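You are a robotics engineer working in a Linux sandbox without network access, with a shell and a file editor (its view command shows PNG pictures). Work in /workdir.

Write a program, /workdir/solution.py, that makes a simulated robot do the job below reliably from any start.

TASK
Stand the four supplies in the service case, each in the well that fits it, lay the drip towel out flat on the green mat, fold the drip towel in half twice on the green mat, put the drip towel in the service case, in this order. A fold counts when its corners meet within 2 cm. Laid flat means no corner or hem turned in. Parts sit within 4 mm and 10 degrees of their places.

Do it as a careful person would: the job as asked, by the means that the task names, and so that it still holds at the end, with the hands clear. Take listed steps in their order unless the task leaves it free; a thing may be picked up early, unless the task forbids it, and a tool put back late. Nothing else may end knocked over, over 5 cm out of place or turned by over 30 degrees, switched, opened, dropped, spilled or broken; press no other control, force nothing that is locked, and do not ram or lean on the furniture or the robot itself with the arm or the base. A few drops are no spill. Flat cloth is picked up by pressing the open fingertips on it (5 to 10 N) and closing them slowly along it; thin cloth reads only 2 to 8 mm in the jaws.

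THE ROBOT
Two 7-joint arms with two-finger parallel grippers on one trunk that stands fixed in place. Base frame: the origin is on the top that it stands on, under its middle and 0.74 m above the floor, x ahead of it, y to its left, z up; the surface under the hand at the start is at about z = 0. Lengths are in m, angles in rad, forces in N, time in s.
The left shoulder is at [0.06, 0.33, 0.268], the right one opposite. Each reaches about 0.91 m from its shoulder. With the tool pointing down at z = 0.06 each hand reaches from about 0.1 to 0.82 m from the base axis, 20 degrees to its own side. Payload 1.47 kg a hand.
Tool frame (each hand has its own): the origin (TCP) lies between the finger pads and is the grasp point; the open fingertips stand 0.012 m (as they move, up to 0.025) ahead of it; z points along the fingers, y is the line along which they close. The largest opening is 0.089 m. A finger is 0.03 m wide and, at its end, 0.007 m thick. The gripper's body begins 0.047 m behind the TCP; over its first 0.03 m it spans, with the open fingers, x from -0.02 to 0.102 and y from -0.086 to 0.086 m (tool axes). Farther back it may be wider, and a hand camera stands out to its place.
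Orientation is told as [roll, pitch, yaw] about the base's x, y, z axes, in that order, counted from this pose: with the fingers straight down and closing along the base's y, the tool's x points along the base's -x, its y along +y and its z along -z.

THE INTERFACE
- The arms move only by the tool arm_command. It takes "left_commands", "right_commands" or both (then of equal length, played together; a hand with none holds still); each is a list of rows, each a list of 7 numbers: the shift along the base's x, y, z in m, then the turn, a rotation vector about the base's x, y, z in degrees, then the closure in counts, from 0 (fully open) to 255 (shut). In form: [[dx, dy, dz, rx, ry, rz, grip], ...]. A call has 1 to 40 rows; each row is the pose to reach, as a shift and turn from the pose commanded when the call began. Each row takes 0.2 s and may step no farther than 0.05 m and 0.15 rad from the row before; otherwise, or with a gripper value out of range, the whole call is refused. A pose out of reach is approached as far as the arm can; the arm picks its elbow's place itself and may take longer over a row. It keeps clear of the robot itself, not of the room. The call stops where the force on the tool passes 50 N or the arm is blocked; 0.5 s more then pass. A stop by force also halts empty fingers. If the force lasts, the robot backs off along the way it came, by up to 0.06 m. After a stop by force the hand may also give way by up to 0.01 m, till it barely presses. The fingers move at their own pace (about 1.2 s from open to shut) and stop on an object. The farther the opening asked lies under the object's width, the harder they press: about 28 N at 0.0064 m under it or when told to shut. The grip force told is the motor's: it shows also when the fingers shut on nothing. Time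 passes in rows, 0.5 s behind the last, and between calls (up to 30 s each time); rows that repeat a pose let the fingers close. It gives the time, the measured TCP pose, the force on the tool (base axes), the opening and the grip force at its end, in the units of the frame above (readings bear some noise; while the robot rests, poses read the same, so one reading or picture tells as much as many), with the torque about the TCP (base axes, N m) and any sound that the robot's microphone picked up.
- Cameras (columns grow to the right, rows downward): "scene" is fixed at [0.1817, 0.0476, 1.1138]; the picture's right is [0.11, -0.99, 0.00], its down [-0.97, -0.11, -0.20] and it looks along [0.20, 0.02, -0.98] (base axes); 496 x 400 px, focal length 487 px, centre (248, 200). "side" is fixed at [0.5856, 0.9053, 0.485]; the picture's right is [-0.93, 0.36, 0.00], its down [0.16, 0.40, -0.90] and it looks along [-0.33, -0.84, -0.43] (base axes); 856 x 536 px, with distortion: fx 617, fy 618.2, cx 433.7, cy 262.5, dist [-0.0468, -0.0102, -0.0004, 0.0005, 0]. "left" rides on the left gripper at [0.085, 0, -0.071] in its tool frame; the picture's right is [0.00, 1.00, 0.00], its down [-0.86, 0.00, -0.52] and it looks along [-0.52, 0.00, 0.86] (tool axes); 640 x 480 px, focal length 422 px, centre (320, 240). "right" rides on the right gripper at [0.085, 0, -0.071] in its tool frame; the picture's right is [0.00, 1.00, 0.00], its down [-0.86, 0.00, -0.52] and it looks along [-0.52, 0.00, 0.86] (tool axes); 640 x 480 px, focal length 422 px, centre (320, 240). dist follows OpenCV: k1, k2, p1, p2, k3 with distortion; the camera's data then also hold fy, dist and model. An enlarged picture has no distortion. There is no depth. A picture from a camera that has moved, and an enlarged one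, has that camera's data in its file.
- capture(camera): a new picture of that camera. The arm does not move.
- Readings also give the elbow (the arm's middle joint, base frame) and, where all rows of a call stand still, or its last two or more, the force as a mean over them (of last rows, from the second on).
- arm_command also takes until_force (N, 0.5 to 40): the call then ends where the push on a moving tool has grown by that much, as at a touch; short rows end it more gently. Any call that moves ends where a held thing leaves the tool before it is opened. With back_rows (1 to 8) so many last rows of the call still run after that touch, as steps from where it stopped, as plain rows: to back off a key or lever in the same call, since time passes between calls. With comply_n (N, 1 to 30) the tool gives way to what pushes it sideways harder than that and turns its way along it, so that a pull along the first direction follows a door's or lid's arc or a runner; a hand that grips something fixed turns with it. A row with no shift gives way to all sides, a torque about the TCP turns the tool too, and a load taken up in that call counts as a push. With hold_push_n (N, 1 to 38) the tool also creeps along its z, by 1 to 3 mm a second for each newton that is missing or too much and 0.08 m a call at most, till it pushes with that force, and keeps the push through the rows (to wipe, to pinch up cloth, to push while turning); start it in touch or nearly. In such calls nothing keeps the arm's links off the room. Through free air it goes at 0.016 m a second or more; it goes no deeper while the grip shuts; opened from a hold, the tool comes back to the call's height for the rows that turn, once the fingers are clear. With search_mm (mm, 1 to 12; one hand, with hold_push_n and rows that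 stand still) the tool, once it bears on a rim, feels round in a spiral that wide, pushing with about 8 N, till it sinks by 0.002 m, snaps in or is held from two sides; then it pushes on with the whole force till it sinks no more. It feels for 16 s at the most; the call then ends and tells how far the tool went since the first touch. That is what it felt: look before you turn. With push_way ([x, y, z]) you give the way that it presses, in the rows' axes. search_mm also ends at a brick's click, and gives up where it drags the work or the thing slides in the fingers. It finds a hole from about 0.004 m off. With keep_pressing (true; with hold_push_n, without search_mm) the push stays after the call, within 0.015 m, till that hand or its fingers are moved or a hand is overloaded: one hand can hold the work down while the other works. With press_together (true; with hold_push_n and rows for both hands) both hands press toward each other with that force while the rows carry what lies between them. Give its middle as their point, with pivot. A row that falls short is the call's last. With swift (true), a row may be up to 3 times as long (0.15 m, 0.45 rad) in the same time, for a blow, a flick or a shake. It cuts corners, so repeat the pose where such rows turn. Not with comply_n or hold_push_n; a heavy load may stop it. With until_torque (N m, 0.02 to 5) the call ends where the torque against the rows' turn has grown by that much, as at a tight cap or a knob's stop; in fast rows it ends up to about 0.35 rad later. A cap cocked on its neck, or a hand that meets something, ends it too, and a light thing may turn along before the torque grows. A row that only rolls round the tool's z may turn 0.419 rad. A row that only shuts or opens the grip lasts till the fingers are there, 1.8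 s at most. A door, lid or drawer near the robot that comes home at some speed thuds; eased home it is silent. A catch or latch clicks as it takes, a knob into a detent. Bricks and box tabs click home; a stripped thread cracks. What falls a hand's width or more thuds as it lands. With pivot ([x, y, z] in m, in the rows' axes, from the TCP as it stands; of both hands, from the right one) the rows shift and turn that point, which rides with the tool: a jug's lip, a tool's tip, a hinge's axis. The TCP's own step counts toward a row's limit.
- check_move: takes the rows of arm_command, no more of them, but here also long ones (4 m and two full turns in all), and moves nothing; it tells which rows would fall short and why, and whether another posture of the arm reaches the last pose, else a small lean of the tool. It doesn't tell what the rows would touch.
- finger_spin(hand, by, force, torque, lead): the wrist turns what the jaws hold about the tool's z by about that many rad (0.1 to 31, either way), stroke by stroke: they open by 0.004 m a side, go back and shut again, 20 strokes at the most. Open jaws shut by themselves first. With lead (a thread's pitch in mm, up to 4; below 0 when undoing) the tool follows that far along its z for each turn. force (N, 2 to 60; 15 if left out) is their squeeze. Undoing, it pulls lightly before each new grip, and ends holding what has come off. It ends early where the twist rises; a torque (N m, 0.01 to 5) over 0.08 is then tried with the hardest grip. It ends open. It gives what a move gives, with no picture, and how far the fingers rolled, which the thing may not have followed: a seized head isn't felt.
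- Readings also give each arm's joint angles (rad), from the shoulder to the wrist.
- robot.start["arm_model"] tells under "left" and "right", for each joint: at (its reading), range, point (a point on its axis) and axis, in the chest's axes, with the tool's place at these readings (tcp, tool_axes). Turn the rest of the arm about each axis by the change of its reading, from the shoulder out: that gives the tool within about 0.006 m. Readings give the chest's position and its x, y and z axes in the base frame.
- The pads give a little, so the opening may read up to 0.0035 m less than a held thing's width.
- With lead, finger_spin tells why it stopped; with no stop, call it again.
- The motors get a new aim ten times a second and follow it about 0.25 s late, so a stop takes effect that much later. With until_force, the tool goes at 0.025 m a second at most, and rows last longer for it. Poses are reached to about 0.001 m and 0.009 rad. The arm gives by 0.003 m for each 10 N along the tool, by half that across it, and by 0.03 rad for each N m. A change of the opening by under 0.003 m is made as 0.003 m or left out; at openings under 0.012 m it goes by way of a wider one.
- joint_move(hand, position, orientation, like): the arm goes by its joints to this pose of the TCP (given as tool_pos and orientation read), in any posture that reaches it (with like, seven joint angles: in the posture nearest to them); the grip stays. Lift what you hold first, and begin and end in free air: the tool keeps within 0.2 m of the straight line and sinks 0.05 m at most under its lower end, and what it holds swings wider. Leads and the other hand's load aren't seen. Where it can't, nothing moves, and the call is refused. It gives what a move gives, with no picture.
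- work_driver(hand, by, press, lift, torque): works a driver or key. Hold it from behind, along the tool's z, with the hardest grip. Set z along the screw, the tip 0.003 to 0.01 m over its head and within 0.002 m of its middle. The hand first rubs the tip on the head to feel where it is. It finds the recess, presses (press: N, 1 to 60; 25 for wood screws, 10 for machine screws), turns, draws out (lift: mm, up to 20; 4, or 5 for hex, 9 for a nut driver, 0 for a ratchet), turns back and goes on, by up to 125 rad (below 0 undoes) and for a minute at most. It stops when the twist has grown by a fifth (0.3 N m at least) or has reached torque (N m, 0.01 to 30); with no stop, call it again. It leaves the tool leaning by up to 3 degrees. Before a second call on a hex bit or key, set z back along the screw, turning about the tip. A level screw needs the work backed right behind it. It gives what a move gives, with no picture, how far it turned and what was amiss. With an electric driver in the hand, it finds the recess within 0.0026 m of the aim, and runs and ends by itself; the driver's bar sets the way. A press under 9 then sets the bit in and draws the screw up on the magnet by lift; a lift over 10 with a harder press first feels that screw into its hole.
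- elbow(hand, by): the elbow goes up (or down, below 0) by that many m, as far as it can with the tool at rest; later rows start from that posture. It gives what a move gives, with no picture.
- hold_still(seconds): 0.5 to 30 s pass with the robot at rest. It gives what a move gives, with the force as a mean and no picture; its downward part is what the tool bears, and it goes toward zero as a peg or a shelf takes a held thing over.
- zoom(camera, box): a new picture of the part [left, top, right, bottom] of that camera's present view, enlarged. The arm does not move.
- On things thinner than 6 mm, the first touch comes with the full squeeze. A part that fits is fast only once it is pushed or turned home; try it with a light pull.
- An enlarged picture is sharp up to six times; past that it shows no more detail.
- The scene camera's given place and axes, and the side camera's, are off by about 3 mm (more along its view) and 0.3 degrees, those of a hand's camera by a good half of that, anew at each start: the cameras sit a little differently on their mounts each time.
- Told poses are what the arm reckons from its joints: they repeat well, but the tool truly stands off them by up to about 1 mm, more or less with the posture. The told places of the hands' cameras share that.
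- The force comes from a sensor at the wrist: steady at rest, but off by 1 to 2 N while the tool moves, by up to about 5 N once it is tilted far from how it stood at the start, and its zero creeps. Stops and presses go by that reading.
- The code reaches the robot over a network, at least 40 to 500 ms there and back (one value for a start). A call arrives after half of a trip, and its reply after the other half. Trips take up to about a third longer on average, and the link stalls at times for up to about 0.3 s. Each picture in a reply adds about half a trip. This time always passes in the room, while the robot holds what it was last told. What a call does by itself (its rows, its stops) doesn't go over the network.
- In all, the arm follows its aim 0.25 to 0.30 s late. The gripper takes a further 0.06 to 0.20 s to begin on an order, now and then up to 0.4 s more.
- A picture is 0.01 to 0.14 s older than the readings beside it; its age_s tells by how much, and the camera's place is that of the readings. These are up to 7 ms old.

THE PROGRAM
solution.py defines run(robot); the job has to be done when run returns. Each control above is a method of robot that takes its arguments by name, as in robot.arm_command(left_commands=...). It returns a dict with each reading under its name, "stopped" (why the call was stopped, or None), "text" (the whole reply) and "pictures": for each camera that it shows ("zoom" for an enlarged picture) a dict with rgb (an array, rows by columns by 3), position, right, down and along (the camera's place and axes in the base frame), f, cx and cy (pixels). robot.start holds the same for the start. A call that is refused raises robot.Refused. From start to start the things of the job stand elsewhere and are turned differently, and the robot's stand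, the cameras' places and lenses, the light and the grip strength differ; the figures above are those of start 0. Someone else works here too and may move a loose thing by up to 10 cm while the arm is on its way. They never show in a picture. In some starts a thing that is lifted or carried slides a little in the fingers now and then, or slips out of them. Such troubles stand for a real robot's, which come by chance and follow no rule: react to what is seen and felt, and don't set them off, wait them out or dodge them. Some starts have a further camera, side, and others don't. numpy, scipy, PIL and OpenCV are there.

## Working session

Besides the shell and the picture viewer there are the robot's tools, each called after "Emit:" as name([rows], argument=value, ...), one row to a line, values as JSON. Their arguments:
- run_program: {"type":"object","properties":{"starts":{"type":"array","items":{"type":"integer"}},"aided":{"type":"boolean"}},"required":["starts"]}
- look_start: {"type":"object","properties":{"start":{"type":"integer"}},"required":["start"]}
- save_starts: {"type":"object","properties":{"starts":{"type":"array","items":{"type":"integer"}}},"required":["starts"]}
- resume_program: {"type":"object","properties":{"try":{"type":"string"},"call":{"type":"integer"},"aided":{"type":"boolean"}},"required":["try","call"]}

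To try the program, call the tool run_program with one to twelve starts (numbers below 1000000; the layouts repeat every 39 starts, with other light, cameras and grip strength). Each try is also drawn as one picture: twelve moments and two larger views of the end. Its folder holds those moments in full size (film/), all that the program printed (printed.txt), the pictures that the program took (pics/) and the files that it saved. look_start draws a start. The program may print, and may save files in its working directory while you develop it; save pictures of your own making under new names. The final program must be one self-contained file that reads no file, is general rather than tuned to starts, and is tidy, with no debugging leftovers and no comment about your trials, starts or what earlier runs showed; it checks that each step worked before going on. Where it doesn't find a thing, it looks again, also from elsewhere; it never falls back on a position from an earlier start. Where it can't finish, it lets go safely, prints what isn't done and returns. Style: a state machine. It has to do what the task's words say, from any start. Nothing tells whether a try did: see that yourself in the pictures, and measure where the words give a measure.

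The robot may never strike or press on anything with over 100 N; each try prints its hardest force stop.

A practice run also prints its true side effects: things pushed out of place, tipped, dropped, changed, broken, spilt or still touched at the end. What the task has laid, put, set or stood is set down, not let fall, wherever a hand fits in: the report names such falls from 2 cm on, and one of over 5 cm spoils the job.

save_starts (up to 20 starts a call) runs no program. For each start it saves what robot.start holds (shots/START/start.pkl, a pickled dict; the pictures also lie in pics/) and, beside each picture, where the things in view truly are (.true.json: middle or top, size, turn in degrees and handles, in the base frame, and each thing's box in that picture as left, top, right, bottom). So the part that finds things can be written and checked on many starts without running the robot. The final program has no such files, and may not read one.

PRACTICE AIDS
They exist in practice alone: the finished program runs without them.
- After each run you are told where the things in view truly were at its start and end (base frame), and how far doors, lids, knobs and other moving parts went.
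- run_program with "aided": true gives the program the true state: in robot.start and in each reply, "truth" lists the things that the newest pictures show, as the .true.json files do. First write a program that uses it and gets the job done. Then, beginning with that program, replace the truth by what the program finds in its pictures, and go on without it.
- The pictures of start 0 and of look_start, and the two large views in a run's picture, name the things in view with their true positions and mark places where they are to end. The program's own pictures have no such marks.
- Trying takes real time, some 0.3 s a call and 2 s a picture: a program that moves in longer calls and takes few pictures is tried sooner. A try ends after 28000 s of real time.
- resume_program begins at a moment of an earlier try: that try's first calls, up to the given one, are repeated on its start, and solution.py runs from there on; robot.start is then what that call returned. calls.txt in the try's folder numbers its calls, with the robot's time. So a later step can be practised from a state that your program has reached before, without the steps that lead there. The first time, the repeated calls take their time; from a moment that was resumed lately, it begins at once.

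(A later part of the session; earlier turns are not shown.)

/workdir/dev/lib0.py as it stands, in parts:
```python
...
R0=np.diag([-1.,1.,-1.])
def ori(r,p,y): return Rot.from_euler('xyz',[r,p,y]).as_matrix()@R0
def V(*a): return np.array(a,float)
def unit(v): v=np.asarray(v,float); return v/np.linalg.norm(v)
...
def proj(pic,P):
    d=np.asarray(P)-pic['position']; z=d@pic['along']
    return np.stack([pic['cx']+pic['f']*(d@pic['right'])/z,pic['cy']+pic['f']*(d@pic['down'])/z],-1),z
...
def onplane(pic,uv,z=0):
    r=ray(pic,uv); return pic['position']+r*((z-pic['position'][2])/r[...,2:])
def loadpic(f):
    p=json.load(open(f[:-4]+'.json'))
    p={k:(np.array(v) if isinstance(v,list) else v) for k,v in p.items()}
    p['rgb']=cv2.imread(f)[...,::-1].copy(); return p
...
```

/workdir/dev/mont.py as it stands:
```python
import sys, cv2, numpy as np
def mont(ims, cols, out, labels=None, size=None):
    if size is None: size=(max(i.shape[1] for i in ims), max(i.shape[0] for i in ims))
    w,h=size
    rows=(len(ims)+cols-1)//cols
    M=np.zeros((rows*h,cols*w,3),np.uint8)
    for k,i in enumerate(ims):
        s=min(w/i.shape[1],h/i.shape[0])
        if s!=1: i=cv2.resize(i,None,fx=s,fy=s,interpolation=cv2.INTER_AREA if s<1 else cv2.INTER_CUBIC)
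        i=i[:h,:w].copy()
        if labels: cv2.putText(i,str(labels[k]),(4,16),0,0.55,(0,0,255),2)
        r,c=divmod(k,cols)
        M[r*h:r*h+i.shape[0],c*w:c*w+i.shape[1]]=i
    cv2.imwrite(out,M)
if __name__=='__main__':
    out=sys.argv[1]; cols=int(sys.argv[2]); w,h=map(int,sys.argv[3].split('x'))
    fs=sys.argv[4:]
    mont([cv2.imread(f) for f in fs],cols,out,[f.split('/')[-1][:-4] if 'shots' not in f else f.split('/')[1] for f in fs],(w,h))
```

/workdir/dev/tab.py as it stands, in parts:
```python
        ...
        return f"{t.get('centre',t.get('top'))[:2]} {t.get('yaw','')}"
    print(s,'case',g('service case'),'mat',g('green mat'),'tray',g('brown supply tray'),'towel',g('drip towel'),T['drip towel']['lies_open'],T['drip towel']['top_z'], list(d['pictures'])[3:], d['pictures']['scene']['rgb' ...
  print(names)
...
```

View /workdir/dev/m0.png

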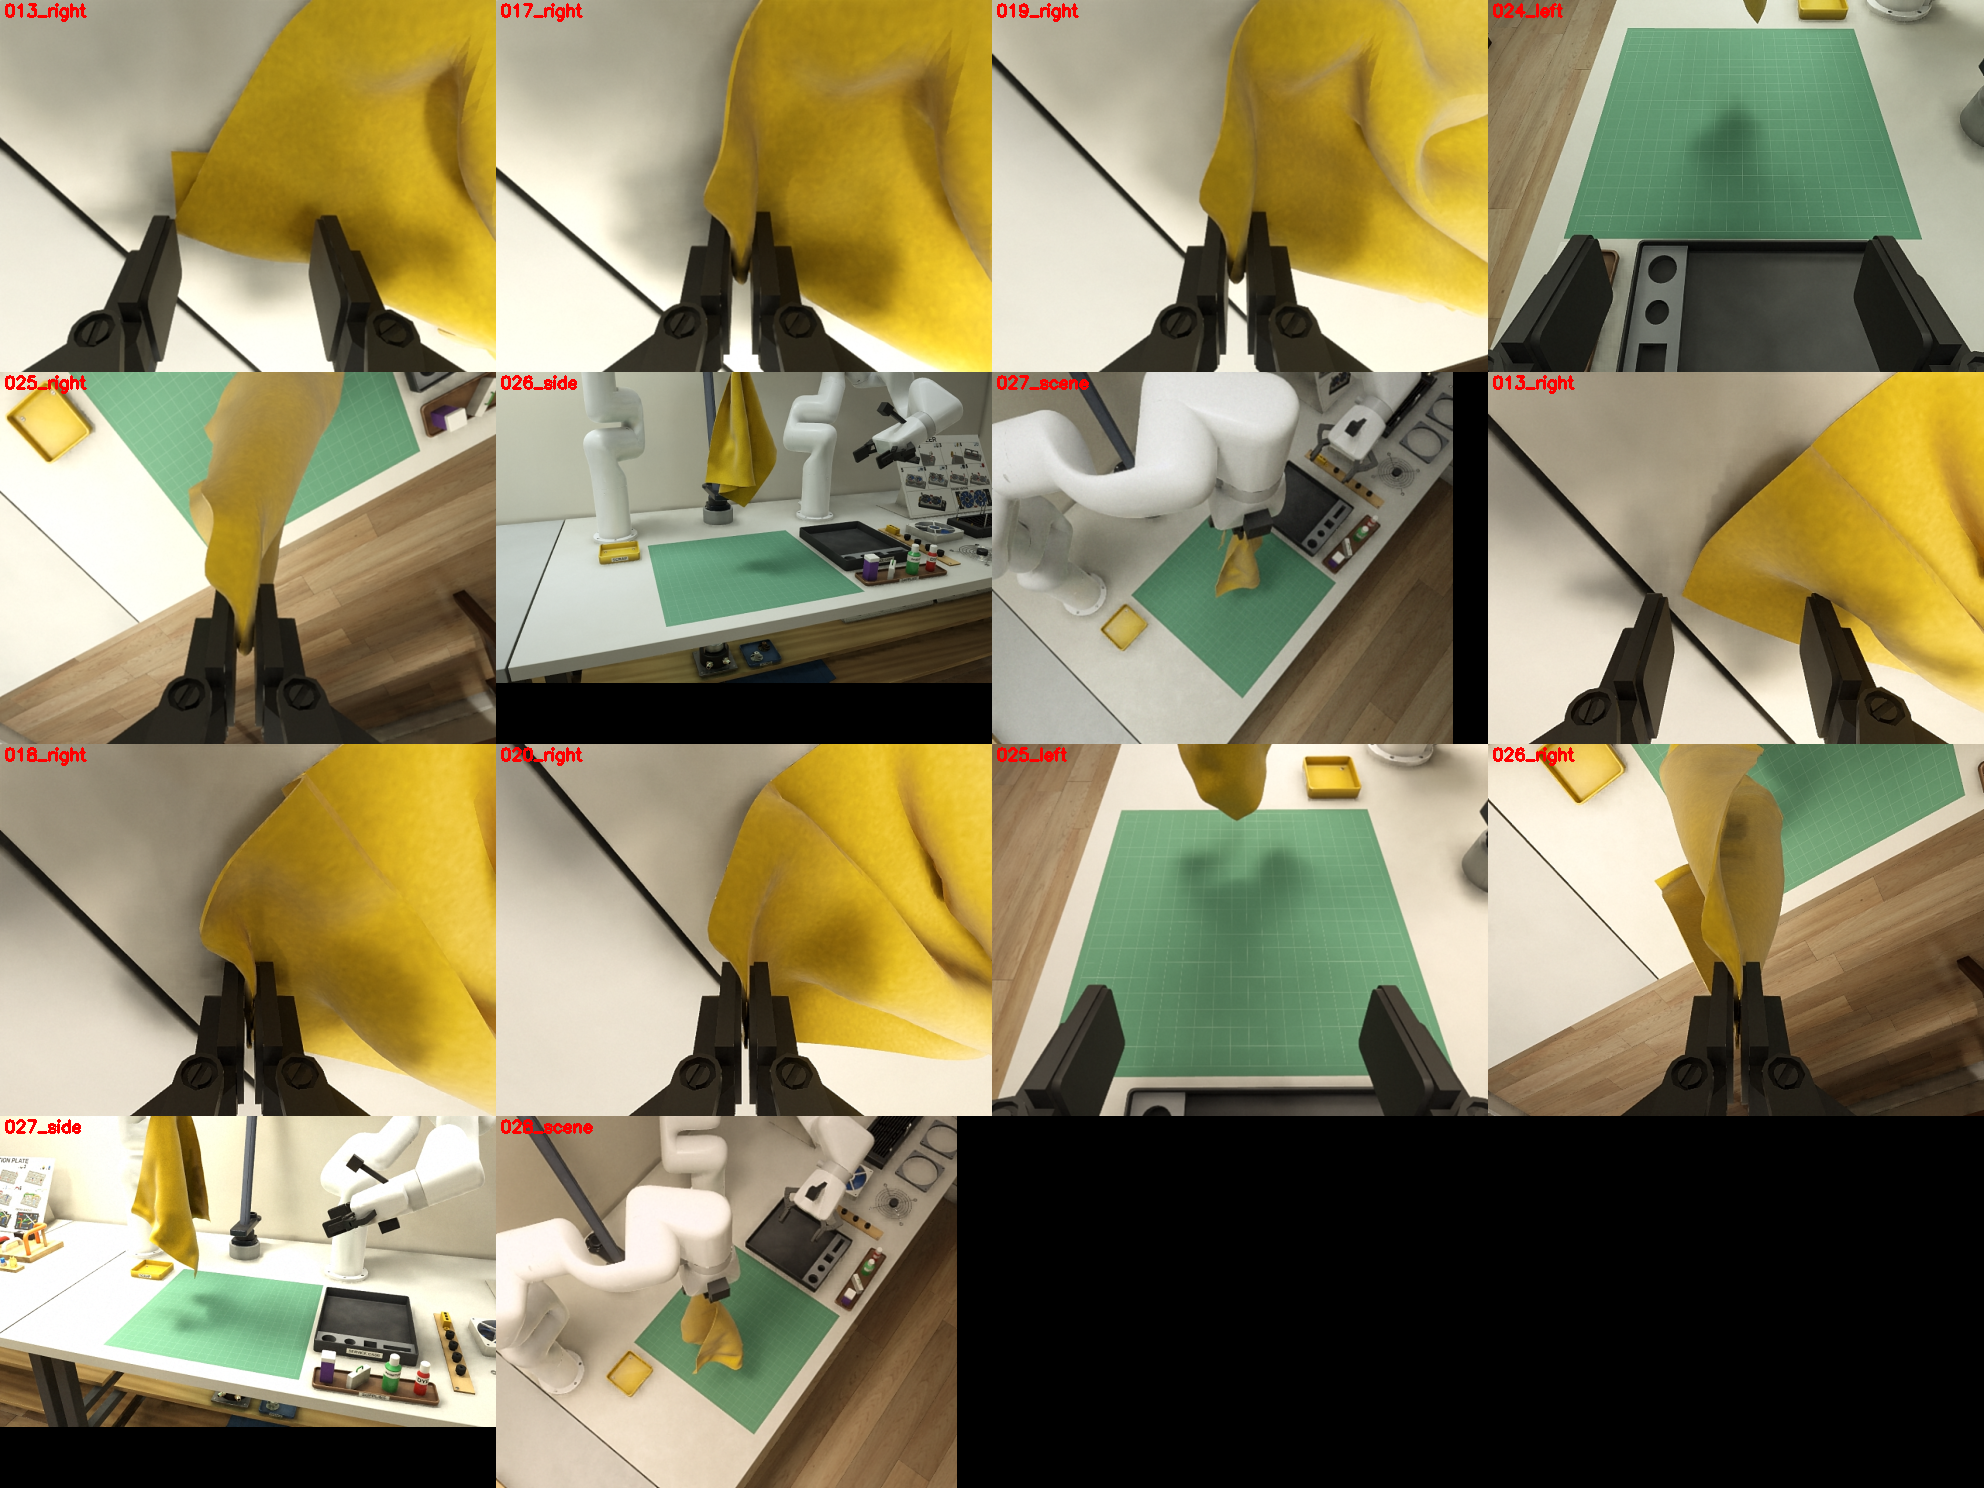

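```bash
cd /workdir; cat > dev/lib1.py <<'E'
import numpy as np, cv2, time, pickle, json
from scipy.spatial.transform import Rotation as Rot
from lib0 import R0, ori, V, unit, proj, ray, onplane, loadpic, ortho
HANDS=('left','right'); SIDE={'left':1,'right':-1}
def count(w): return float(np.clip((0.0887-w)/0.000349,0,255))
def az(h,p): return np.arctan2(p[1]-SIDE[h]*0.33,p[0]-0.06)
def wind(h,p,yaw): return SIDE[h]*(yaw-az(h,p))
def pick_yaw(h,p,yaw,period=2*np.pi,near=None,lo=0.2,hi=5.6):
    c=[yaw+k*period for k in range(-9,10)]
    ok=[y for y in c if lo<=wind(h,p,y)<=hi] or [min(c,key=lambda y:abs(wind(h,p,y)-2.8))]
    return min(ok,key=lambda y:abs(wind(h,p,y)-1.6) if near is None else abs(y-near))
def P(p,yaw=0,pitch=0,roll=0): return np.array([p[0],p[1],p[2],roll,pitch,yaw],float)
def tilted(p,yaw,lean):
    """lean: horizontal vector; the hand's body leans that way by its length in rad"""
    R=Rot.from_rotvec([-lean[1],lean[0],0])*Rot.from_euler('z',yaw)
    r,pt,y=R.as_euler('xyz'); y=yaw+(y-yaw+np.pi)%(2*np.pi)-np.pi
    return P(p,y,pt,r)
class Bot:
    def __init__(s,robot):
        s.r=robot; s.st=robot.start; s.n=0
        if 'left_tool_pos' not in s.st: s.st=robot.hold_still(seconds=0.5)
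        s.g={h:(255 if s.st[h+'_grip_force']>2.5 else count(s.st[h+'_width'])) for h in HANDS}
        s.truth=s.st.get('truth')
    def pose(s,h):
        p=s.st[h+'_tool_pos']; r,pt,y=s.st[h+'_orientation']
        w=s.st[h+'_joint angles'][6]+np.pi-0.3
        y=min((y+k*2*np.pi for k in range(-2,3)),key=lambda y:abs(wind(h,p,y)-w))
        return P(p,y,pt,r)
    def show(s,tag,hs=HANDS):
        st=s.st
        print(f"[{st['time_s']:.1f}] {tag} {(st['stopped'] or '')[:100]}",*[f"| {h[0]} {s.pose(h).round(3)} F={st[h+'_wrist_force']} w={st[h+'_width']} g={st[h+'_grip_force']} q7={st[h+'_joint angles'][6]}" for h in hs])
    def path(s,paths,grips=None,step=0.045,rstep=0.135,tag='',**kw):
        hs=list(paths); cur={h:s.pose(h) for h in hs}; base=dict(cur); seq={h:[] for h in hs}
        for h in hs:
            if grips and h in grips: s.g[h]=grips[h]
        for i in range(len(paths[hs[0]])):
            n=max(1,max(int(np.ceil(max(np.linalg.norm((paths[h][i]-cur[h])[:3])/step,np.abs((paths[h][i]-cur[h])[3:]).sum()/rstep*0.999 if False else np.linalg.norm((paths[h][i]-cur[h])[3:])*1.0/rstep))) for h in hs))
            while max(Rot.from_matrix(ori(*(cur[h]+(paths[h][i]-cur[h])*(k+1)/n)[3:])@ori(*(cur[h]+(paths[h][i]-cur[h])*k/n)[3:]).T).magnitude() for h in hs for k in (0,n-1))>0.145: n+=1
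            for h in hs:
                seq[h]+=[cur[h]+(paths[h][i]-cur[h])*k/n for k in range(1,n+1)]; cur[h]=paths[h][i]
        N=len(seq[hs[0]])
        for a in range(0,N,40):
            c={h+'_commands':[[float(x) for x in list(q[:3]-base[h][:3])+list(np.degrees(Rot.from_matrix(ori(*q[3:])@ori(*base[h][3:]).T).as_rotvec()))]+[int(round(s.g[h]))] for q in seq[h][a:a+40]] for h in hs}
            t=time.time(); s.st=s.r.arm_command(**c,**kw); s.show(tag+f' ({time.time()-t:.0f})',hs)
            base={h:seq[h][min(a+39,N-1)] for h in hs}
            if s.st['stopped']: break
        return s.st['stopped']
    def go(s,left=None,right=None,**kw):
        return s.path({h:(w if isinstance(w,list) else [w]) for h,w in(('left',left),('right',right)) if w is not None},**kw)
    def rows(s,h,grips,tag='',**kw):
        hs=[h] if isinstance(h,str) else h
        t=time.time(); s.st=s.r.arm_command(**{h+'_commands':[[0,0,0,0,0,0,int(g)] for g in grips] for h in hs},**kw)
        for h in hs: s.g[h]=int(grips[-1])
        s.show(tag+f' ({time.time()-t:.0f})',hs)
    def cap(s,c,tag=None):
        r=s.r.capture(camera=c); s.truth=r.get('truth'); pic=r['pictures'][c]
        if tag:
            s.n+=1; cv2.imwrite(f'x{s.n:02d}_{tag}.png',pic['rgb'][...,::-1])
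            json.dump({k:(v.tolist() if hasattr(v,'tolist') else v) for k,v in pic.items() if k!='rgb'}|{'truth':s.truth},open(f'x{s.n:02d}_{tag}.json','w'))
        return pic
    def T(s,name): return [t for t in s.truth if t['name']==name][0]
def campose(h,cam,yaw,pitch=0.544):
    R=ori(0,pitch,yaw); return P(np.array(cam)-R@V(0.085,0,-0.071),yaw,pitch)
def yellow(rgb):
    hsv=cv2.cvtColor(cv2.GaussianBlur(rgb,(0,0),0.8),cv2.COLOR_RGB2HSV)
    return ((hsv[...,0]>=17)&(hsv[...,0]<=36)&(hsv[...,1]>130)&(hsv[...,2]>50)).astype(np.uint8)
def outline(pic,z=0.002):
    m=yellow(pic['rgb']); cs,_=cv2.findContours(m,cv2.RETR_EXTERNAL,cv2.CHAIN_APPROX_NONE)
    c=max(cs,key=cv2.contourArea)[:,0]+0.5
    return onplane(pic,c,z)[:,:2]
def tipz(w): return 0.025-0.013*(w/0.0887)**2
def pinch(b,spots,w=0.05,force=7,n=3):
    """spots: hand -> pose (z ignored)"""
    def at(z): return {h:[P([q[0],q[1],z],q[5],q[4],q[3])] for h,q in spots.items()}
    b.path({h:at(0.11)[h]+at(0.032)[h] for h in spots},grips={h:count(w) for h in spots},tag='down')
    g=count(w)
    b.rows(list(spots),[g]*5+list(np.linspace(g,255,n+1)[1:])+[255],hold_push_n=force,tag='pinch')
E
cat > solution.py <<'E'
import sys; sys.path.insert(0,'/workdir/dev')
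from lib1 import *
def run(robot):
    b=Bot(robot)
    c=np.array(b.T('drip towel')['centre']); M=np.array(b.T('green mat')['top'])
    cam=[c[0]+0.02,c[1],0.42]
    lp=V(0.36,M[1]+0.33,0.3)
    b.go(right=campose('right',cam,pick_yaw('right',cam,-np.pi/2)),left=P(lp,pick_yaw('left',lp,np.pi/2)))
    o=outline(b.cap('right','start')); o=o[o[:,0]>c[0]-0.13]
    p=o[np.argmax(np.linalg.norm(o-c[:2],axis=1))]
    near=o[np.linalg.norm(o-p,axis=1)<0.04]; d=unit(near.mean(0)-p)
    q=p+d*0.02
    yaw=pick_yaw('right',q,np.arctan2(d[1],d[0])-np.pi/2,np.pi)
    pinch(b,{'right':P([*q,0],yaw)})
    # drag along the closing direction
    y2=pick_yaw('right',M,yaw+(np.pi/2-np.arctan2(d[1],d[0])),near=yaw)
    b.go(right=[P([*q,0.25],yaw),P([M[0],M[1]-0.05,0.5],y2),P([M[0],M[1]+0.08,0.47],y2)])
    b.rows('right',[255]*3)
    b.cap('side','hang'); print(b.T('drip towel'))
    b.go(right=[P([M[0],M[1]+0.08,0.42],y2),P([M[0],M[1]-0.12,0.18],y2),P([M[0],M[1]-0.27,0.04],y2)],step=0.03)
    cam=[M[0],M[1]+0.0,0.5]
    b.go(left=campose('left',cam,pick_yaw('left',cam,0)))
    b.cap('left','kite'); print(b.T('drip towel'))
E
cat > dev/xs.py <<'E'
import sys,glob,cv2,json,numpy as np
sys.path.insert(0,'/workdir/dev')
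from mont import mont
from lib0 import *
run,tag=sys.argv[1:3]; cols=int(sys.argv[3]) if len(sys.argv)>3 else 4
size=tuple(map(int,sys.argv[4].split('x'))) if len(sys.argv)>4 else (480,360)
ims=[];lab=[]
for d in sorted(glob.glob(f'/workdir/runs/{run}_*/'),key=lambda d:int(d.split('start')[-1].strip('/').split('_')[0])):
    for f in sorted(sum([glob.glob(d+f'x*_{t}.png') for t in tag.split(',')],[])):
        im=cv2.imread(f)
        try:
            p=loadpic(f)
            for t in p['truth'] if p.get('truth') is not None else []:
                if t['name']=='drip towel':
                    for k,c in enumerate(t['own_corners']):
                        u=proj(p,np.array(c))[0]; cv2.circle(im,(int(u[0]),int(u[1])),4,(255,0,0),1); cv2.putText(im,str(k),(int(u[0])+5,int(u[1])),0,0.5,(255,0,0),1)
        except Exception as e: pass
        ims.append(im); lab.append(d.split('start')[-1].strip('/')+' '+f.split('/')[-1][:-4])
mont(ims,cols,'/workdir/dev/m0.png',lab,size); print(len(ims))
E
```

```text
(no output)
```

Emit:
run_program(starts=[0,1,2,3,4,5,6,7,8,9,10,36], aided=true)

```text
start 0: the program ran to its end; ended at 28 s after 10 calls; force stops 0; side effects: drip towel is still touched; picture: runs/005_start0/film.png
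truly, at the start (base frame, m): service case middle [0.318, 0.353, 0.015], turned -75.0 degrees; inhibitor bottle middle [0.541, 0.398, 0.04], turned 104.0 degrees; dye dropper middle [0.529, 0.448, 0.036], turned 104.0 degrees; test strip tub middle [0.568, 0.288, 0.032], turned 104.0 degrees; power bridge middle [0.555, 0.343, 0.024], turned 154.0 degrees; drip towel middle [0.413, -0.248, 0.019], its own corners [[0.484, -0.247, 0.001], [0.403, -0.164, 0.001], [0.355, -0.176, 0.001], [0.382, -0.396, 0.002]], 29% lying open; green mat top [0.37, 0.015, 0.0], turned -90.0 degrees; service case top [0.342, 0.359, 0.004], turned -75.0 degrees; brown supply tray middle [0.548, 0.371, 0.005], turned 104.0 degrees; fan nut middle [0.488, 0.52, 0.012], turned -90.0 degrees; fan nut middle [0.446, 0.52, 0.012], turned -90.0 degrees; fan nut middle [0.404, 0.52, 0.012], turned -90.0 degrees; fan nut middle [0.362, 0.52, 0.012], turned -90.0 degrees; finger guard middle [0.51, 0.645, 0.008], turned 95.0 degrees; fan hub middle [0.298, 0.52, 0.014], turned 90.0 degrees; radiator fan middle [0.345, 0.635, 0.013], turned 94.0 degrees
truly, at the end (base frame, m): service case middle [0.318, 0.353, 0.015], turned -75.0 degrees; inhibitor bottle middle [0.541, 0.398, 0.04], turned 104.0 degrees; dye dropper middle [0.529, 0.448, 0.036], turned 104.0 degrees; test strip tub middle [0.568, 0.288, 0.032], turned 104.0 degrees; power bridge middle [0.555, 0.343, 0.024], turned 154.0 degrees; drip towel middle [0.37, -0.083, 0.012], its own corners [[0.4, -0.126, 0.001], [0.36, 0.114, 0.005], [0.358, -0.14, 0.001], [0.373, -0.255, 0.016]], 53% lying open; green mat top [0.37, 0.015, 0.0], turned -90.0 degrees; service case top [0.342, 0.359, 0.004], turned -75.0 degrees
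[3.4]  (4)  | l [0.36  0.345 0.3   0.002 0.    1.569] F=[0.2, 0.3, 0.2] w=0.0887 g=0.1 q7=-1.079 | r [ 0.433 -0.284  0.315 -0.004  0.544 -1.571] F=[-0.3, -0.2, 0.3] w=0.0887 g=0.1 q7=-1.815
[7.5] down (6)  | r [ 0.377 -0.375  0.032  0.007 -0.003 -2.95 ] F=[-0.1, 0.1, 0.1] w=0.0499 g=0.1 q7=-0.332
[11.9] pinch (23)  | r [ 0.378 -0.375  0.026  0.005  0.005 -2.949] F=[-1.1, 1.0, 8.0] w=0.0025 g=28.0 q7=-0.333
[16.7]  (25)  | r [ 0.369  0.095  0.467 -0.004 -0.003 -3.142] F=[0.4, 0.0, -0.1] w=0.0025 g=28.1 q7=1.147
[18.3]  (7)  | r [ 0.368  0.094  0.467 -0.004 -0.005 -3.14 ] F=[0.0, 0.0, -0.2] w=0.0025 g=28.0 q7=1.147
{'name': 'drip towel', 'centre': [0.367, 0.1, 0.252], 'corners': [[0.478, 0.099, 0.162], [0.313, 0.146, 0.098], [0.265, 0.085, 0.164], [0.391, 0.014, 0.195]], 'top_z': 0.462, 'own_corners': [[0.391, 0.014, 0.195], [0.37, 0.157, 0.049], [0.362, 0.05, 0.19], [0.371, 0.094, 0.443]], 'lies_open': 0.16}
[23.9]  (24)  | r [ 0.37  -0.255  0.04   0.     0.005 -3.138] F=[-0.1, 0.2, 0.3] w=0.0025 g=27.6 q7=0.133
[27.5]  (16)  | l [0.407 0.015 0.395 0.005 0.543 0.007] F=[0.3, -0.3, -0.8] w=0.0887 g=0.1 q7=-2.028
{'name': 'drip towel', 'centre': [0.37, -0.083, 0.012], 'corners': [[0.413, -0.251, 0.013], [0.36, 0.114, 0.005], [0.281, 0.04, 0.001], [0.335, -0.256, 0.024]], 'top_z': 0.038, 'own_corners': [[0.4, -0.126, 0.001], [0.36, 0.114, 0.005], [0.358, -0.14, 0.001], [0.373, -0.255, 0.016]], 'lies_open': 0.53}

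start 1: the program ran to its end; ended at 30 s after 10 calls; force stops 0; side effects: drip towel is still touched; picture: runs/005_start1/film.png
truly, at the start (base frame, m): service case middle [0.297, 0.148, 0.015], turned 117.0 degrees; inhibitor bottle middle [0.552, 0.167, 0.04], turned 99.0 degrees; dye dropper middle [0.545, 0.218, 0.036], turned 99.0 degrees; test strip tub middle [0.569, 0.055, 0.032], turned 99.0 degrees; power bridge middle [0.561, 0.112, 0.024], turned 149.0 degrees; drip towel middle [0.468, -0.461, 0.019], its own corners [[0.523, -0.518, 0.003], [0.503, -0.407, 0.001], [0.443, -0.357, 0.003], [0.333, -0.539, 0.001]], 28% lying open; green mat top [0.37, -0.185, 0.0], turned -90.0 degrees; service case top [0.275, 0.137, 0.004], turned 117.0 degrees; brown supply tray middle [0.557, 0.139, 0.005], turned 99.0 degrees; fan nut middle [0.362, 0.32, 0.012], turned -90.0 degrees; fan nut middle [0.404, 0.32, 0.012], turned -90.0 degrees; fan nut middle [0.446, 0.32, 0.012], turned -90.0 degrees; fan hub middle [0.298, 0.32, 0.014], turned 90.0 degrees; fan nut middle [0.488, 0.32, 0.012], turned -90.0 degrees
truly, at the end (base frame, m): service case middle [0.297, 0.148, 0.015], turned 117.0 degrees; inhibitor bottle middle [0.552, 0.167, 0.04], turned 99.0 degrees; dye dropper middle [0.545, 0.218, 0.036], turned 99.0 degrees; test strip tub middle [0.569, 0.055, 0.032], turned 99.0 degrees; power bridge middle [0.561, 0.112, 0.024], turned 149.0 degrees; drip towel middle [0.336, -0.304, 0.01], its own corners [[0.465, -0.208, 0.007], [0.247, -0.161, 0.006], [0.382, -0.357, 0.002], [0.371, -0.456, 0.014]], 54% lying open; green mat top [0.37, -0.185, 0.0], turned -90.0 degrees; service case top [0.275, 0.137, 0.004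], turned 117.0 degrees; drain valve middle [0.31, -0.89, 0.024], turned -90.0 degrees
[3.3]  (4)  | l [0.36  0.145 0.3   0.002 0.    1.572] F=[-0.1, -0.4, -0.1] w=0.0888 g=0.1 q7=-1.014 | r [ 0.488 -0.497  0.315 -0.002  0.548 -1.573] F=[1.4, 0.6, 0.1] w=0.0888 g=0.1 q7=-1.824
[6.0] down (5)  | r [ 0.354 -0.526  0.032  0.002 -0.002 -0.944] F=[0.0, 0.1, 0.5] w=0.05 g=0.2 q7=-2.21
[14.5] pinch (43)  | r [ 0.355 -0.526  0.027  0.01  -0.004 -0.948] F=[0.5, 0.2, 6.0] w=0.0044 g=9.4 q7=-2.194
[19.4]  (25)  | r [ 0.369 -0.106  0.468 -0.012 -0.002  0.   ] F=[0.2, 0.1, -0.2] w=0.0044 g=9.6 q7=-2.44
[21.4]  (7)  | r [ 0.368 -0.105  0.468 -0.012 -0.002  0.   ] F=[0.2, 0.1, -0.2] w=0.0044 g=9.4 q7=-2.436
{'name': 'drip towel', 'centre': [0.35, -0.104, 0.277], 'corners': [[0.458, -0.089, 0.218], [0.458, -0.08, 0.189], [0.265, -0.099, 0.118], [0.298, -0.178, 0.207]], 'top_z': 0.473, 'own_corners': [[0.458, -0.08, 0.189], [0.287, -0.081, 0.083], [0.386, -0.102, 0.249], [0.369, -0.106, 0.443]], 'lies_open': 0.16}
[26.3]  (23)  | r [ 0.371 -0.455  0.04   0.007  0.003 -0.002] F=[0.0, 0.3, 0.3] w=0.0044 g=9.1 q7=-2.974
[29.6]  (14)  | l [ 0.397 -0.133  0.378  0.002  0.457  0.238] F=[0.3, 0.1, 0.1] w=0.0888 g=0.0 q7=-1.923
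{'name': 'drip towel', 'centre': [0.336, -0.304, 0.01], 'corners': [[0.465, -0.208, 0.007], [0.289, -0.135, 0.022], [0.305, -0.455, 0.009], [0.393, -0.456, 0.018]], 'top_z': 0.044, 'own_corners': [[0.465, -0.208, 0.007], [0.247, -0.161, 0.006], [0.382, -0.357, 0.002], [0.371, -0.456, 0.014]], 'lies_open': 0.54}

start 2: the program ran to its end; ended at 25 s after 10 calls; force stops 0; side effects: drip towel is still touched; picture: runs/005_start2/film.png
truly, at the start (base frame, m): service case middle [0.29, 0.319, 0.015], turned 76.0 degrees; inhibitor bottle middle [0.55, 0.309, 0.04], turned 96.0 degrees; dye dropper middle [0.544, 0.361, 0.036], turned 96.0 degrees; test strip tub middle [0.561, 0.197, 0.032], turned 96.0 degrees; power bridge middle [0.555, 0.253, 0.024], turned 146.0 degrees; drip towel middle [0.427, -0.332, 0.018], its own corners [[0.493, -0.332, 0.001], [0.421, -0.263, 0.001], [0.376, -0.252, 0.001], [0.389, -0.46, 0.002]], 27% lying open; green mat top [0.37, -0.035, 0.0], turned -90.0 degrees; service case top [0.266, 0.325, 0.004], turned 76.0 degrees; brown supply tray middle [0.552, 0.281, 0.005], turned 96.0 degrees; fan nut middle [0.446, 0.47, 0.012], turned -90.0 degrees; fan nut middle [0.404, 0.47, 0.012], turned -90.0 degrees; fan nut middle [0.488, 0.47, 0.012], turned -90.0 degrees; fan nut middle [0.362, 0.47, 0.012], turned -90.0 degrees; fan hub middle [0.298, 0.47, 0.014], turned 90.0 degrees; radiator fan middle [0.345, 0.585, 0.013], turned 94.0 degrees; finger guard middle [0.51, 0.595, 0.008], turned 95.0 degrees
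truly, at the end (base frame, m): service case middle [0.29, 0.319, 0.015], turned 76.0 degrees; inhibitor bottle middle [0.55, 0.309, 0.04], turned 96.0 degrees; dye dropper middle [0.544, 0.361, 0.036], turned 96.0 degrees; test strip tub middle [0.561, 0.197, 0.032], turned 96.0 degrees; power bridge middle [0.555, 0.253, 0.024], turned 146.0 degrees; drip towel middle [0.356, -0.159, 0.011], its own corners [[0.344, -0.11, 0.001], [0.297, 0.013, 0.004], [0.395, -0.243, 0.001], [0.416, -0.309, 0.001]], 41% lying open; green mat top [0.37, -0.035, 0.0], turned -90.0 degrees; service case top [0.266, 0.325, 0.004], turned 76.0 degrees
[3.2]  (4)  | l [ 0.36   0.295  0.3   -0.002  0.004  1.574] F=[-0.1, -0.1, -0.4] w=0.0888 g=0.1 q7=-1.112 | r [ 0.446 -0.367  0.315  0.005  0.543 -1.567] F=[0.4, -0.3, 0.0] w=0.0888 g=0.1 q7=-1.674
[5.9] down (6)  | r [ 0.337 -0.431  0.032 -0.004  0.007 -0.655] F=[0.1, 0.1, 0.4] w=0.0499 g=0.0 q7=-2.222
[10.3] pinch (26)  | r [ 0.338 -0.432  0.028 -0.004 -0.002 -0.653] F=[0.0, -0.3, 7.0] w=0.0072 g=21.5 q7=-2.218
[14.5]  (23)  | r [ 0.368  0.046  0.469  0.002  0.    -0.004] F=[-0.5, 0.4, 0.3] w=0.0031 g=9.8 q7=-2.286
[15.7]  (6)  | r [ 0.368  0.046  0.468  0.002  0.003 -0.004] F=[0.0, -0.1, -0.1] w=0.0031 g=9.8 q7=-2.288
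{'name': 'drip towel', 'centre': [0.36, 0.049, 0.279], 'corners': [[0.46, 0.036, 0.171], [0.358, 0.113, 0.14], [0.293, 0.049, 0.184], [0.328, -0.032, 0.26]], 'top_z': 0.464, 'own_corners': [[0.344, 0.024, 0.157], [0.339, 0.104, 0.095], [0.387, -0.027, 0.278], [0.386, -0.002, 0.41]], 'lies_open': 0.15}
[21.2]  (30)  | r [ 0.37  -0.304  0.041 -0.002 -0.003  0.003] F=[-0.2, 0.1, 0.4] w=0.0031 g=9.6 q7=-2.868
[24.6]  (15)  | l [ 0.406 -0.035  0.394  0.006  0.543 -0.003] F=[-0.7, 0.9, -0.6] w=0.0888 g=0.1 q7=-2.473
{'name': 'drip towel', 'centre': [0.356, -0.159, 0.011], 'corners': [[0.442, -0.06, 0.016], [0.297, 0.013, 0.004], [0.277, -0.285, 0.008], [0.416, -0.309, 0.001]], 'top_z': 0.037, 'own_corners': [[0.344, -0.11, 0.001], [0.297, 0.013, 0.004], [0.395, -0.243, 0.001], [0.416, -0.309, 0.001]], 'lies_open': 0.41}

start 3: the program ran to its end; ended at 27 s after 10 calls; force stops 0; side effects: drip towel is still touched; picture: runs/005_start3/film.png
truly, at the start (base frame, m): service case middle [0.355, 0.29, 0.015], turned 90.0 degrees; inhibitor bottle middle [0.544, 0.329, 0.04], turned 87.0 degrees; dye dropper middle [0.548, 0.38, 0.036], turned 87.0 degrees; test strip tub middle [0.538, 0.216, 0.032], turned 87.0 degrees; power bridge middle [0.541, 0.273, 0.024], turned 137.0 degrees; drip towel middle [0.438, -0.34, 0.019], its own corners [[0.513, -0.349, 0.001], [0.444, -0.267, 0.001], [0.37, -0.248, 0.001], [0.362, -0.46, 0.001]], 28% lying open; green mat top [0.37, -0.035, 0.0], turned -90.0 degrees; service case top [0.331, 0.29, 0.004], turned 90.0 degrees; brown supply tray middle [0.543, 0.301, 0.005], turned 87.0 degrees; fan nut middle [0.446, 0.47, 0.012], turned -90.0 degrees; fan nut middle [0.488, 0.47, 0.012], turned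 -90.0 degrees; fan nut middle [0.404, 0.47, 0.012], turned -90.0 degrees; fan nut middle [0.362, 0.47, 0.012], turned -90.0 degrees; fan hub middle [0.298, 0.47, 0.014], turned 90.0 degrees; radiator fan middle [0.345, 0.585, 0.013], turned 94.0 degrees; finger guard middle [0.51, 0.595, 0.008], turned 95.0 degrees
truly, at the end (base frame, m): service case middle [0.355, 0.29, 0.015], turned 90.0 degrees; inhibitor bottle middle [0.544, 0.329, 0.04], turned 87.0 degrees; dye dropper middle [0.548, 0.38, 0.036], turned 87.0 degrees; test strip tub middle [0.538, 0.216, 0.032], turned 87.0 degrees; power bridge middle [0.541, 0.273, 0.024], turned 137.0 degrees; drip towel middle [0.397, -0.163, 0.012], its own corners [[0.373, -0.096, 0.001], [0.378, 0.005, 0.001], [0.285, -0.241, 0.001], [0.37, -0.307, 0.013]], 48% lying open; green mat top [0.37, -0.035, 0.0], turned -90.0 degrees; service case top [0.331, 0.29, 0.004], turned 90.0 degrees
[3.2]  (4)  | l [ 0.36   0.295  0.299  0.002 -0.004  1.574] F=[-0.2, -0.2, 0.1] w=0.0888 g=0.0 q7=-1.166 | r [ 0.458 -0.377  0.315  0.     0.55  -1.571] F=[0.0, -1.4, 0.5] w=0.0888 g=0.0 q7=-1.972
[7.4] down (7)  | r [ 0.354 -0.438  0.032  0.    -0.005 -3.289] F=[0.1, -0.5, 0.1] w=0.05 g=0.0 q7=-0.185
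[11.4] pinch (22)  | r [ 0.356 -0.438  0.027 -0.003  0.003 -3.29 ] F=[0.2, -0.2, 6.1] w=0.008 g=20.9 q7=-0.201
[16.4]  (23)  | r [ 0.369  0.044  0.467  0.001 -0.007 -3.141] F=[0.0, -0.1, -0.4] w=0.0072 g=19.3 q7=0.988
[18.5]  (9)  | r [ 0.369  0.046  0.467  0.001 -0.007 -3.141] F=[0.0, -0.2, -0.3] w=0.0072 g=19.8 q7=0.991
{'name': 'drip towel', 'centre': [0.388, 0.043, 0.285], 'corners': [[0.48, -0.02, 0.183], [0.371, 0.102, 0.115], [0.296, 0.058, 0.223], [0.39, -0.014, 0.276]], 'top_z': 0.469, 'own_corners': [[0.376, 0.021, 0.163], [0.384, 0.086, 0.093], [0.39, -0.014, 0.276], [0.369, 0.043, 0.44]], 'lies_open': 0.13}
[23.4]  (22)  | r [ 0.37  -0.305  0.04  -0.004 -0.002 -3.14 ] F=[-0.2, 0.0, 0.3] w=0.0072 g=18.4 q7=0.019
[26.6]  (14)  | l [ 0.406 -0.035  0.395  0.     0.534 -0.005] F=[0.2, -0.8, 0.0] w=0.0888 g=0.0 q7=-2.463
{'name': 'drip towel', 'centre': [0.397, -0.163, 0.012], 'corners': [[0.493, -0.098, 0.021], [0.385, 0.019, 0.001], [0.256, -0.207, 0.008], [0.395, -0.309, 0.017]], 'top_z': 0.043, 'own_corners': [[0.373, -0.096, 0.001], [0.378, 0.005, 0.001], [0.285, -0.241, 0.001], [0.37, -0.307, 0.013]], 'lies_open': 0.48}

start 4: the program ran to its end; ended at 30 s after 10 calls; force stops 0; side effects: drip towel is still touched; picture: runs/005_start4/film.png
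truly, at the start (base frame, m): service case middle [0.332, 0.338, 0.015], turned -152.0 degrees; inhibitor bottle middle [0.541, 0.366, 0.04], turned 95.0 degrees; dye dropper middle [0.536, 0.418, 0.036], turned 95.0 degrees; test strip tub middle [0.55, 0.253, 0.032], turned 95.0 degrees; power bridge middle [0.546, 0.31, 0.024], turned 145.0 degrees; drip towel middle [0.405, -0.298, 0.02], its own corners [[0.458, -0.345, 0.001], [0.438, -0.245, 0.001], [0.395, -0.196, 0.001], [0.272, -0.372, 0.001]], 27% lying open; green mat top [0.37, 0.015, 0.0], turned -90.0 degrees; service case top [0.343, 0.316, 0.004], turned -152.0 degrees; brown supply tray middle [0.543, 0.338, 0.005], turned 95.0 degrees; fan nut middle [0.404, 0.52, 0.012], turned -90.0 degrees; fan nut middle [0.446, 0.52, 0.012], turned -90.0 degrees; fan nut middle [0.362, 0.52, 0.012], turned -90.0 degrees; fan nut middle [0.488, 0.52, 0.012], turned -90.0 degrees; fan hub middle [0.298, 0.52, 0.014], turned 90.0 degrees; radiator fan middle [0.345, 0.635, 0.013], turned 94.0 degrees
truly, at the end (base frame, m): service case middle [0.332, 0.338, 0.015], turned -152.0 degrees; inhibitor bottle middle [0.541, 0.366, 0.04], turned 95.0 degrees; dye dropper middle [0.536, 0.418, 0.036], turned 95.0 degrees; test strip tub middle [0.55, 0.253, 0.032], turned 95.0 degrees; power bridge middle [0.546, 0.31, 0.024], turned 145.0 degrees; drip towel middle [0.369, -0.098, 0.011], its own corners [[0.428, -0.079, 0.001], [0.362, 0.103, 0.008], [0.264, -0.155, 0.001], [0.371, -0.255, 0.016]], 45% lying open; green mat top [0.37, 0.015, 0.0], turned -90.0 degrees; service case top [0.343, 0.316, 0.004], turned -152.0 degrees
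[3.3]  (5)  | l [ 0.36   0.346  0.3    0.    -0.003  1.573] F=[0.0, -0.5, -0.1] w=0.0889 g=0.0 q7=-1.168 | r [ 0.425 -0.334  0.315  0.     0.55  -1.573] F=[0.0, 0.1, 0.1] w=0.0889 g=0.0 q7=-1.904
[6.2] down (4)  | r [ 0.292 -0.357  0.032  0.    -0.005 -1.037] F=[-0.3, -0.2, -0.2] w=0.0499 g=0.1 q7=-2.087
[14.7] pinch (45)  | r [ 0.294 -0.358  0.026  0.007 -0.002 -1.035] F=[0.5, 0.1, 5.7] w=0.0039 g=3.2 q7=-2.1
[19.1]  (27)  | r [ 0.368  0.095  0.468 -0.007 -0.007 -0.009] F=[-0.3, 0.1, 0.5] w=0.0039 g=3.4 q7=-2.117
[20.5]  (6)  | r [ 0.369  0.095  0.468 -0.007 -0.005 -0.009] F=[0.1, 0.0, -0.1] w=0.0039 g=3.2 q7=-2.119
{'name': 'drip towel', 'centre': [0.348, 0.09, 0.256], 'corners': [[0.401, 0.013, 0.189], [0.351, 0.169, 0.089], [0.271, 0.119, 0.159], [0.38, -0.004, 0.184]], 'top_z': 0.455, 'own_corners': [[0.391, 0.07, 0.185], [0.361, 0.14, 0.065], [0.358, 0.024, 0.188], [0.369, 0.094, 0.444]], 'lies_open': 0.16}
[25.9]  (28)  | r [ 0.37  -0.255  0.04   0.     0.     0.007] F=[0.1, 0.3, 0.0] w=0.0039 g=2.7 q7=-2.902
[29.3]  (17)  | l [ 0.406  0.014  0.396  0.007  0.539 -0.003] F=[0.1, -0.4, 1.5] w=0.0889 g=0.1 q7=-2.698
{'name': 'drip towel', 'centre': [0.369, -0.098, 0.011], 'corners': [[0.43, -0.009, 0.01], [0.362, 0.103, 0.008], [0.264, -0.164, 0.002], [0.392, -0.256, 0.009]], 'top_z': 0.037, 'own_corners': [[0.428, -0.079, 0.001], [0.362, 0.103, 0.008], [0.264, -0.155, 0.001], [0.371, -0.255, 0.016]], 'lies_open': 0.45}

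start 5: the program ran to its end; ended at 30 s after 10 calls; force stops 0; side effects: drip towel is still touched; picture: runs/005_start5/film.png
truly, at the start (base frame, m): service case middle [0.355, 0.39, 0.015], turned 90.0 degrees; inhibitor bottle middle [0.565, 0.437, 0.04], turned 92.0 degrees; dye dropper middle [0.563, 0.489, 0.036], turned 92.0 degrees; test strip tub middle [0.569, 0.324, 0.032], turned 92.0 degrees; power bridge middle [0.567, 0.381, 0.024], turned 142.0 degrees; drip towel middle [0.423, -0.249, 0.018], its own corners [[0.495, -0.252, 0.001], [0.419, -0.181, 0.001], [0.374, -0.168, 0.001], [0.338, -0.386, 0.001]], 30% lying open; green mat top [0.37, 0.065, 0.0], turned -90.0 degrees; service case top [0.331, 0.39, 0.004], turned 90.0 degrees; brown supply tray middle [0.566, 0.409, 0.005], turned 92.0 degrees; fan nut middle [0.362, 0.57, 0.012], turned -90.0 degrees; fan nut middle [0.404, 0.57, 0.012], turned -90.0 degrees; fan hub middle [0.298, 0.57, 0.014], turned 90.0 degrees; fan nut middle [0.446, 0.57, 0.012], turned -90.0 degrees; fan nut middle [0.488, 0.57, 0.012], turned -90.0 degrees
truly, at the end (base frame, m): service case middle [0.355, 0.39, 0.015], turned 90.0 degrees; inhibitor bottle middle [0.565, 0.437, 0.04], turned 92.0 degrees; dye dropper middle [0.563, 0.489, 0.036], turned 92.0 degrees; test strip tub middle [0.569, 0.324, 0.032], turned 92.0 degrees; power bridge middle [0.567, 0.381, 0.024], turned 142.0 degrees; drip towel middle [0.371, -0.044, 0.018], its own corners [[0.471, -0.035, 0.015], [0.398, 0.115, 0.001], [0.26, 0.029, 0.016], [0.373, -0.211, 0.009]], 47% lying open; green mat top [0.37, 0.065, 0.0], turned -90.0 degrees; service case top [0.331, 0.39, 0.004], turned 90.0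 degrees; drain valve middle [0.31, -0.64, 0.024], turned -90.0 degrees
[3.3]  (4)  | l [0.36  0.396 0.3   0.002 0.004 1.572] F=[0.3, -0.3, 0.0] w=0.0887 g=0.1 q7=-1.382 | r [ 0.442 -0.285  0.316  0.006  0.545 -1.571] F=[0.1, 0.1, 0.0] w=0.0887 g=0.1 q7=-1.887
[6.8] down (5)  | r [ 0.346 -0.362  0.032 -0.003  0.    -0.337] F=[0.1, 0.0, -0.3] w=0.05 g=0.1 q7=-2.892
[15.1] pinch (41)  | r [ 0.348 -0.362  0.026 -0.009 -0.001 -0.339] F=[0.4, -0.1, 4.8] w=0.0027 g=12.1 q7=-2.876
[19.9]  (30)  | r [ 0.367  0.116  0.473  0.005  0.002 -0.002] F=[0.3, 0.0, -0.2] w=0.0027 g=12.0 q7=-2.079
[21.3]  (5)  | r [0.367 0.116 0.474 0.005 0.002 0.   ] F=[0.1, 0.1, -0.2] w=0.0027 g=12.1 q7=-2.079
{'name': 'drip towel', 'centre': [0.372, 0.123, 0.267], 'corners': [[0.478, 0.122, 0.206], [0.477, 0.167, 0.213], [0.283, 0.117, 0.188], [0.293, 0.06, 0.165]], 'top_z': 0.469, 'own_corners': [[0.477, 0.167, 0.213], [0.369, 0.125, 0.065], [0.352, 0.176, 0.204], [0.37, 0.11, 0.443]], 'lies_open': 0.14}
[26.6]  (29)  | r [ 0.37  -0.205  0.039  0.003  0.002  0.   ] F=[0.3, 0.3, 0.1] w=0.0027 g=12.7 q7=-2.782
[29.9]  (16)  | l [ 0.407  0.066  0.395  0.     0.538 -0.005] F=[0.6, 0.3, 0.1] w=0.0887 g=0.0 q7=-2.754
{'name': 'drip towel', 'centre': [0.371, -0.044, 0.018], 'corners': [[0.423, -0.194, 0.006], [0.384, 0.139, 0.008], [0.26, 0.029, 0.016], [0.331, -0.208, 0.019]], 'top_z': 0.06, 'own_corners': [[0.471, -0.035, 0.015], [0.398, 0.115, 0.001], [0.26, 0.029, 0.016], [0.373, -0.211, 0.009]], 'lies_open': 0.47}

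start 6: the program ran to its end; ended at 29 s after 10 calls; force stops 0; side effects: drip towel is still touched; picture: runs/005_start6/film.png
truly, at the start (base frame, m): service case middle [0.331, 0.337, 0.015], turned 78.0 degrees; inhibitor bottle middle [0.548, 0.366, 0.04], turned 80.0 degrees; dye dropper middle [0.557, 0.417, 0.036], turned 80.0 degrees; test strip tub middle [0.529, 0.254, 0.032], turned 80.0 degrees; power bridge middle [0.539, 0.31, 0.024], turned 130.0 degrees; drip towel middle [0.398, -0.267, 0.02], its own corners [[0.468, -0.282, 0.001], [0.403, -0.196, 0.001], [0.37, -0.17, 0.001], [0.31, -0.383, 0.004]], 28% lying open; green mat top [0.37, 0.015, 0.0], turned -90.0 degrees; service case top [0.307, 0.342, 0.004], turned 78.0 degrees; brown supply tray middle [0.543, 0.338, 0.005], turned 80.0 degrees; fan nut middle [0.404, 0.52, 0.012], turned -90.0 degrees; fan nut middle [0.362, 0.52, 0.012], turned -90.0 degrees; fan nut middle [0.446, 0.52, 0.012], turned -90.0 degrees; fan hub middle [0.298, 0.52, 0.014], turned 90.0 degrees; fan nut middle [0.488, 0.52, 0.012], turned -90.0 degrees
truly, at the end (base frame, m): service case middle [0.331, 0.337, 0.015], turned 78.0 degrees; inhibitor bottle middle [0.548, 0.366, 0.04], turned 80.0 degrees; dye dropper middle [0.557, 0.417, 0.036], turned 80.0 degrees; test strip tub middle [0.529, 0.254, 0.032], turned 80.0 degrees; power bridge middle [0.539, 0.31, 0.024], turned 130.0 degrees; drip towel middle [0.364, -0.076, 0.014], its own corners [[0.429, -0.117, 0.001], [0.385, 0.06, 0.002], [0.257, -0.013, 0.001], [0.372, -0.255, 0.018]], 50% lying open; green mat top [0.37, 0.015, 0.0], turned -90.0 degrees; service case top [0.307, 0.342, 0.004], turned 78.0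 degrees; drain valve middle [0.31, -0.69, 0.024], turned -90.0 degrees
[3.3]  (4)  | l [ 0.36   0.346  0.3   -0.004  0.002  1.567] F=[0.3, -0.2, -0.1] w=0.0888 g=0.0 q7=-1.281 | r [ 0.418 -0.303  0.315 -0.004  0.55  -1.574] F=[0.3, -0.6, 0.2] w=0.0888 g=0.1 q7=-1.806
[6.6] down (5)  | r [ 0.321 -0.362  0.033 -0.002 -0.005 -0.48 ] F=[0.1, 0.0, -0.2] w=0.0499 g=0.2 q7=-2.573
[15.1] pinch (42)  | r [ 0.322 -0.362  0.026  0.002 -0.008 -0.482] F=[0.2, -0.6, 3.9] w=0.0028 g=4.6 q7=-2.583
[19.5]  (23)  | r [ 0.369  0.095  0.468 -0.002 -0.002  0.   ] F=[-0.1, 0.4, 0.2] w=0.0028 g=4.2 q7=-2.15
[20.8]  (5)  | r [ 0.368  0.094  0.467 -0.002  0.     0.   ] F=[-0.1, -0.1, -0.1] w=0.0028 g=4.3 q7=-2.152
{'name': 'drip towel', 'centre': [0.365, 0.089, 0.237], 'corners': [[0.464, 0.115, 0.146], [0.327, 0.125, 0.168], [0.296, 0.021, 0.139], [0.398, 0.013, 0.175]], 'top_z': 0.457, 'own_corners': [[0.398, 0.013, 0.175], [0.361, 0.101, 0.035], [0.34, 0.133, 0.17], [0.369, 0.094, 0.445]], 'lies_open': 0.13}
[25.7]  (23)  | r [ 0.37  -0.255  0.04   0.005  0.003  0.002] F=[0.0, -0.1, 0.2] w=0.0028 g=4.1 q7=-2.897
[29.1]  (12)  | l [ 0.406  0.014  0.395  0.     0.541 -0.004] F=[0.9, -0.7, -0.2] w=0.0888 g=0.1 q7=-2.625
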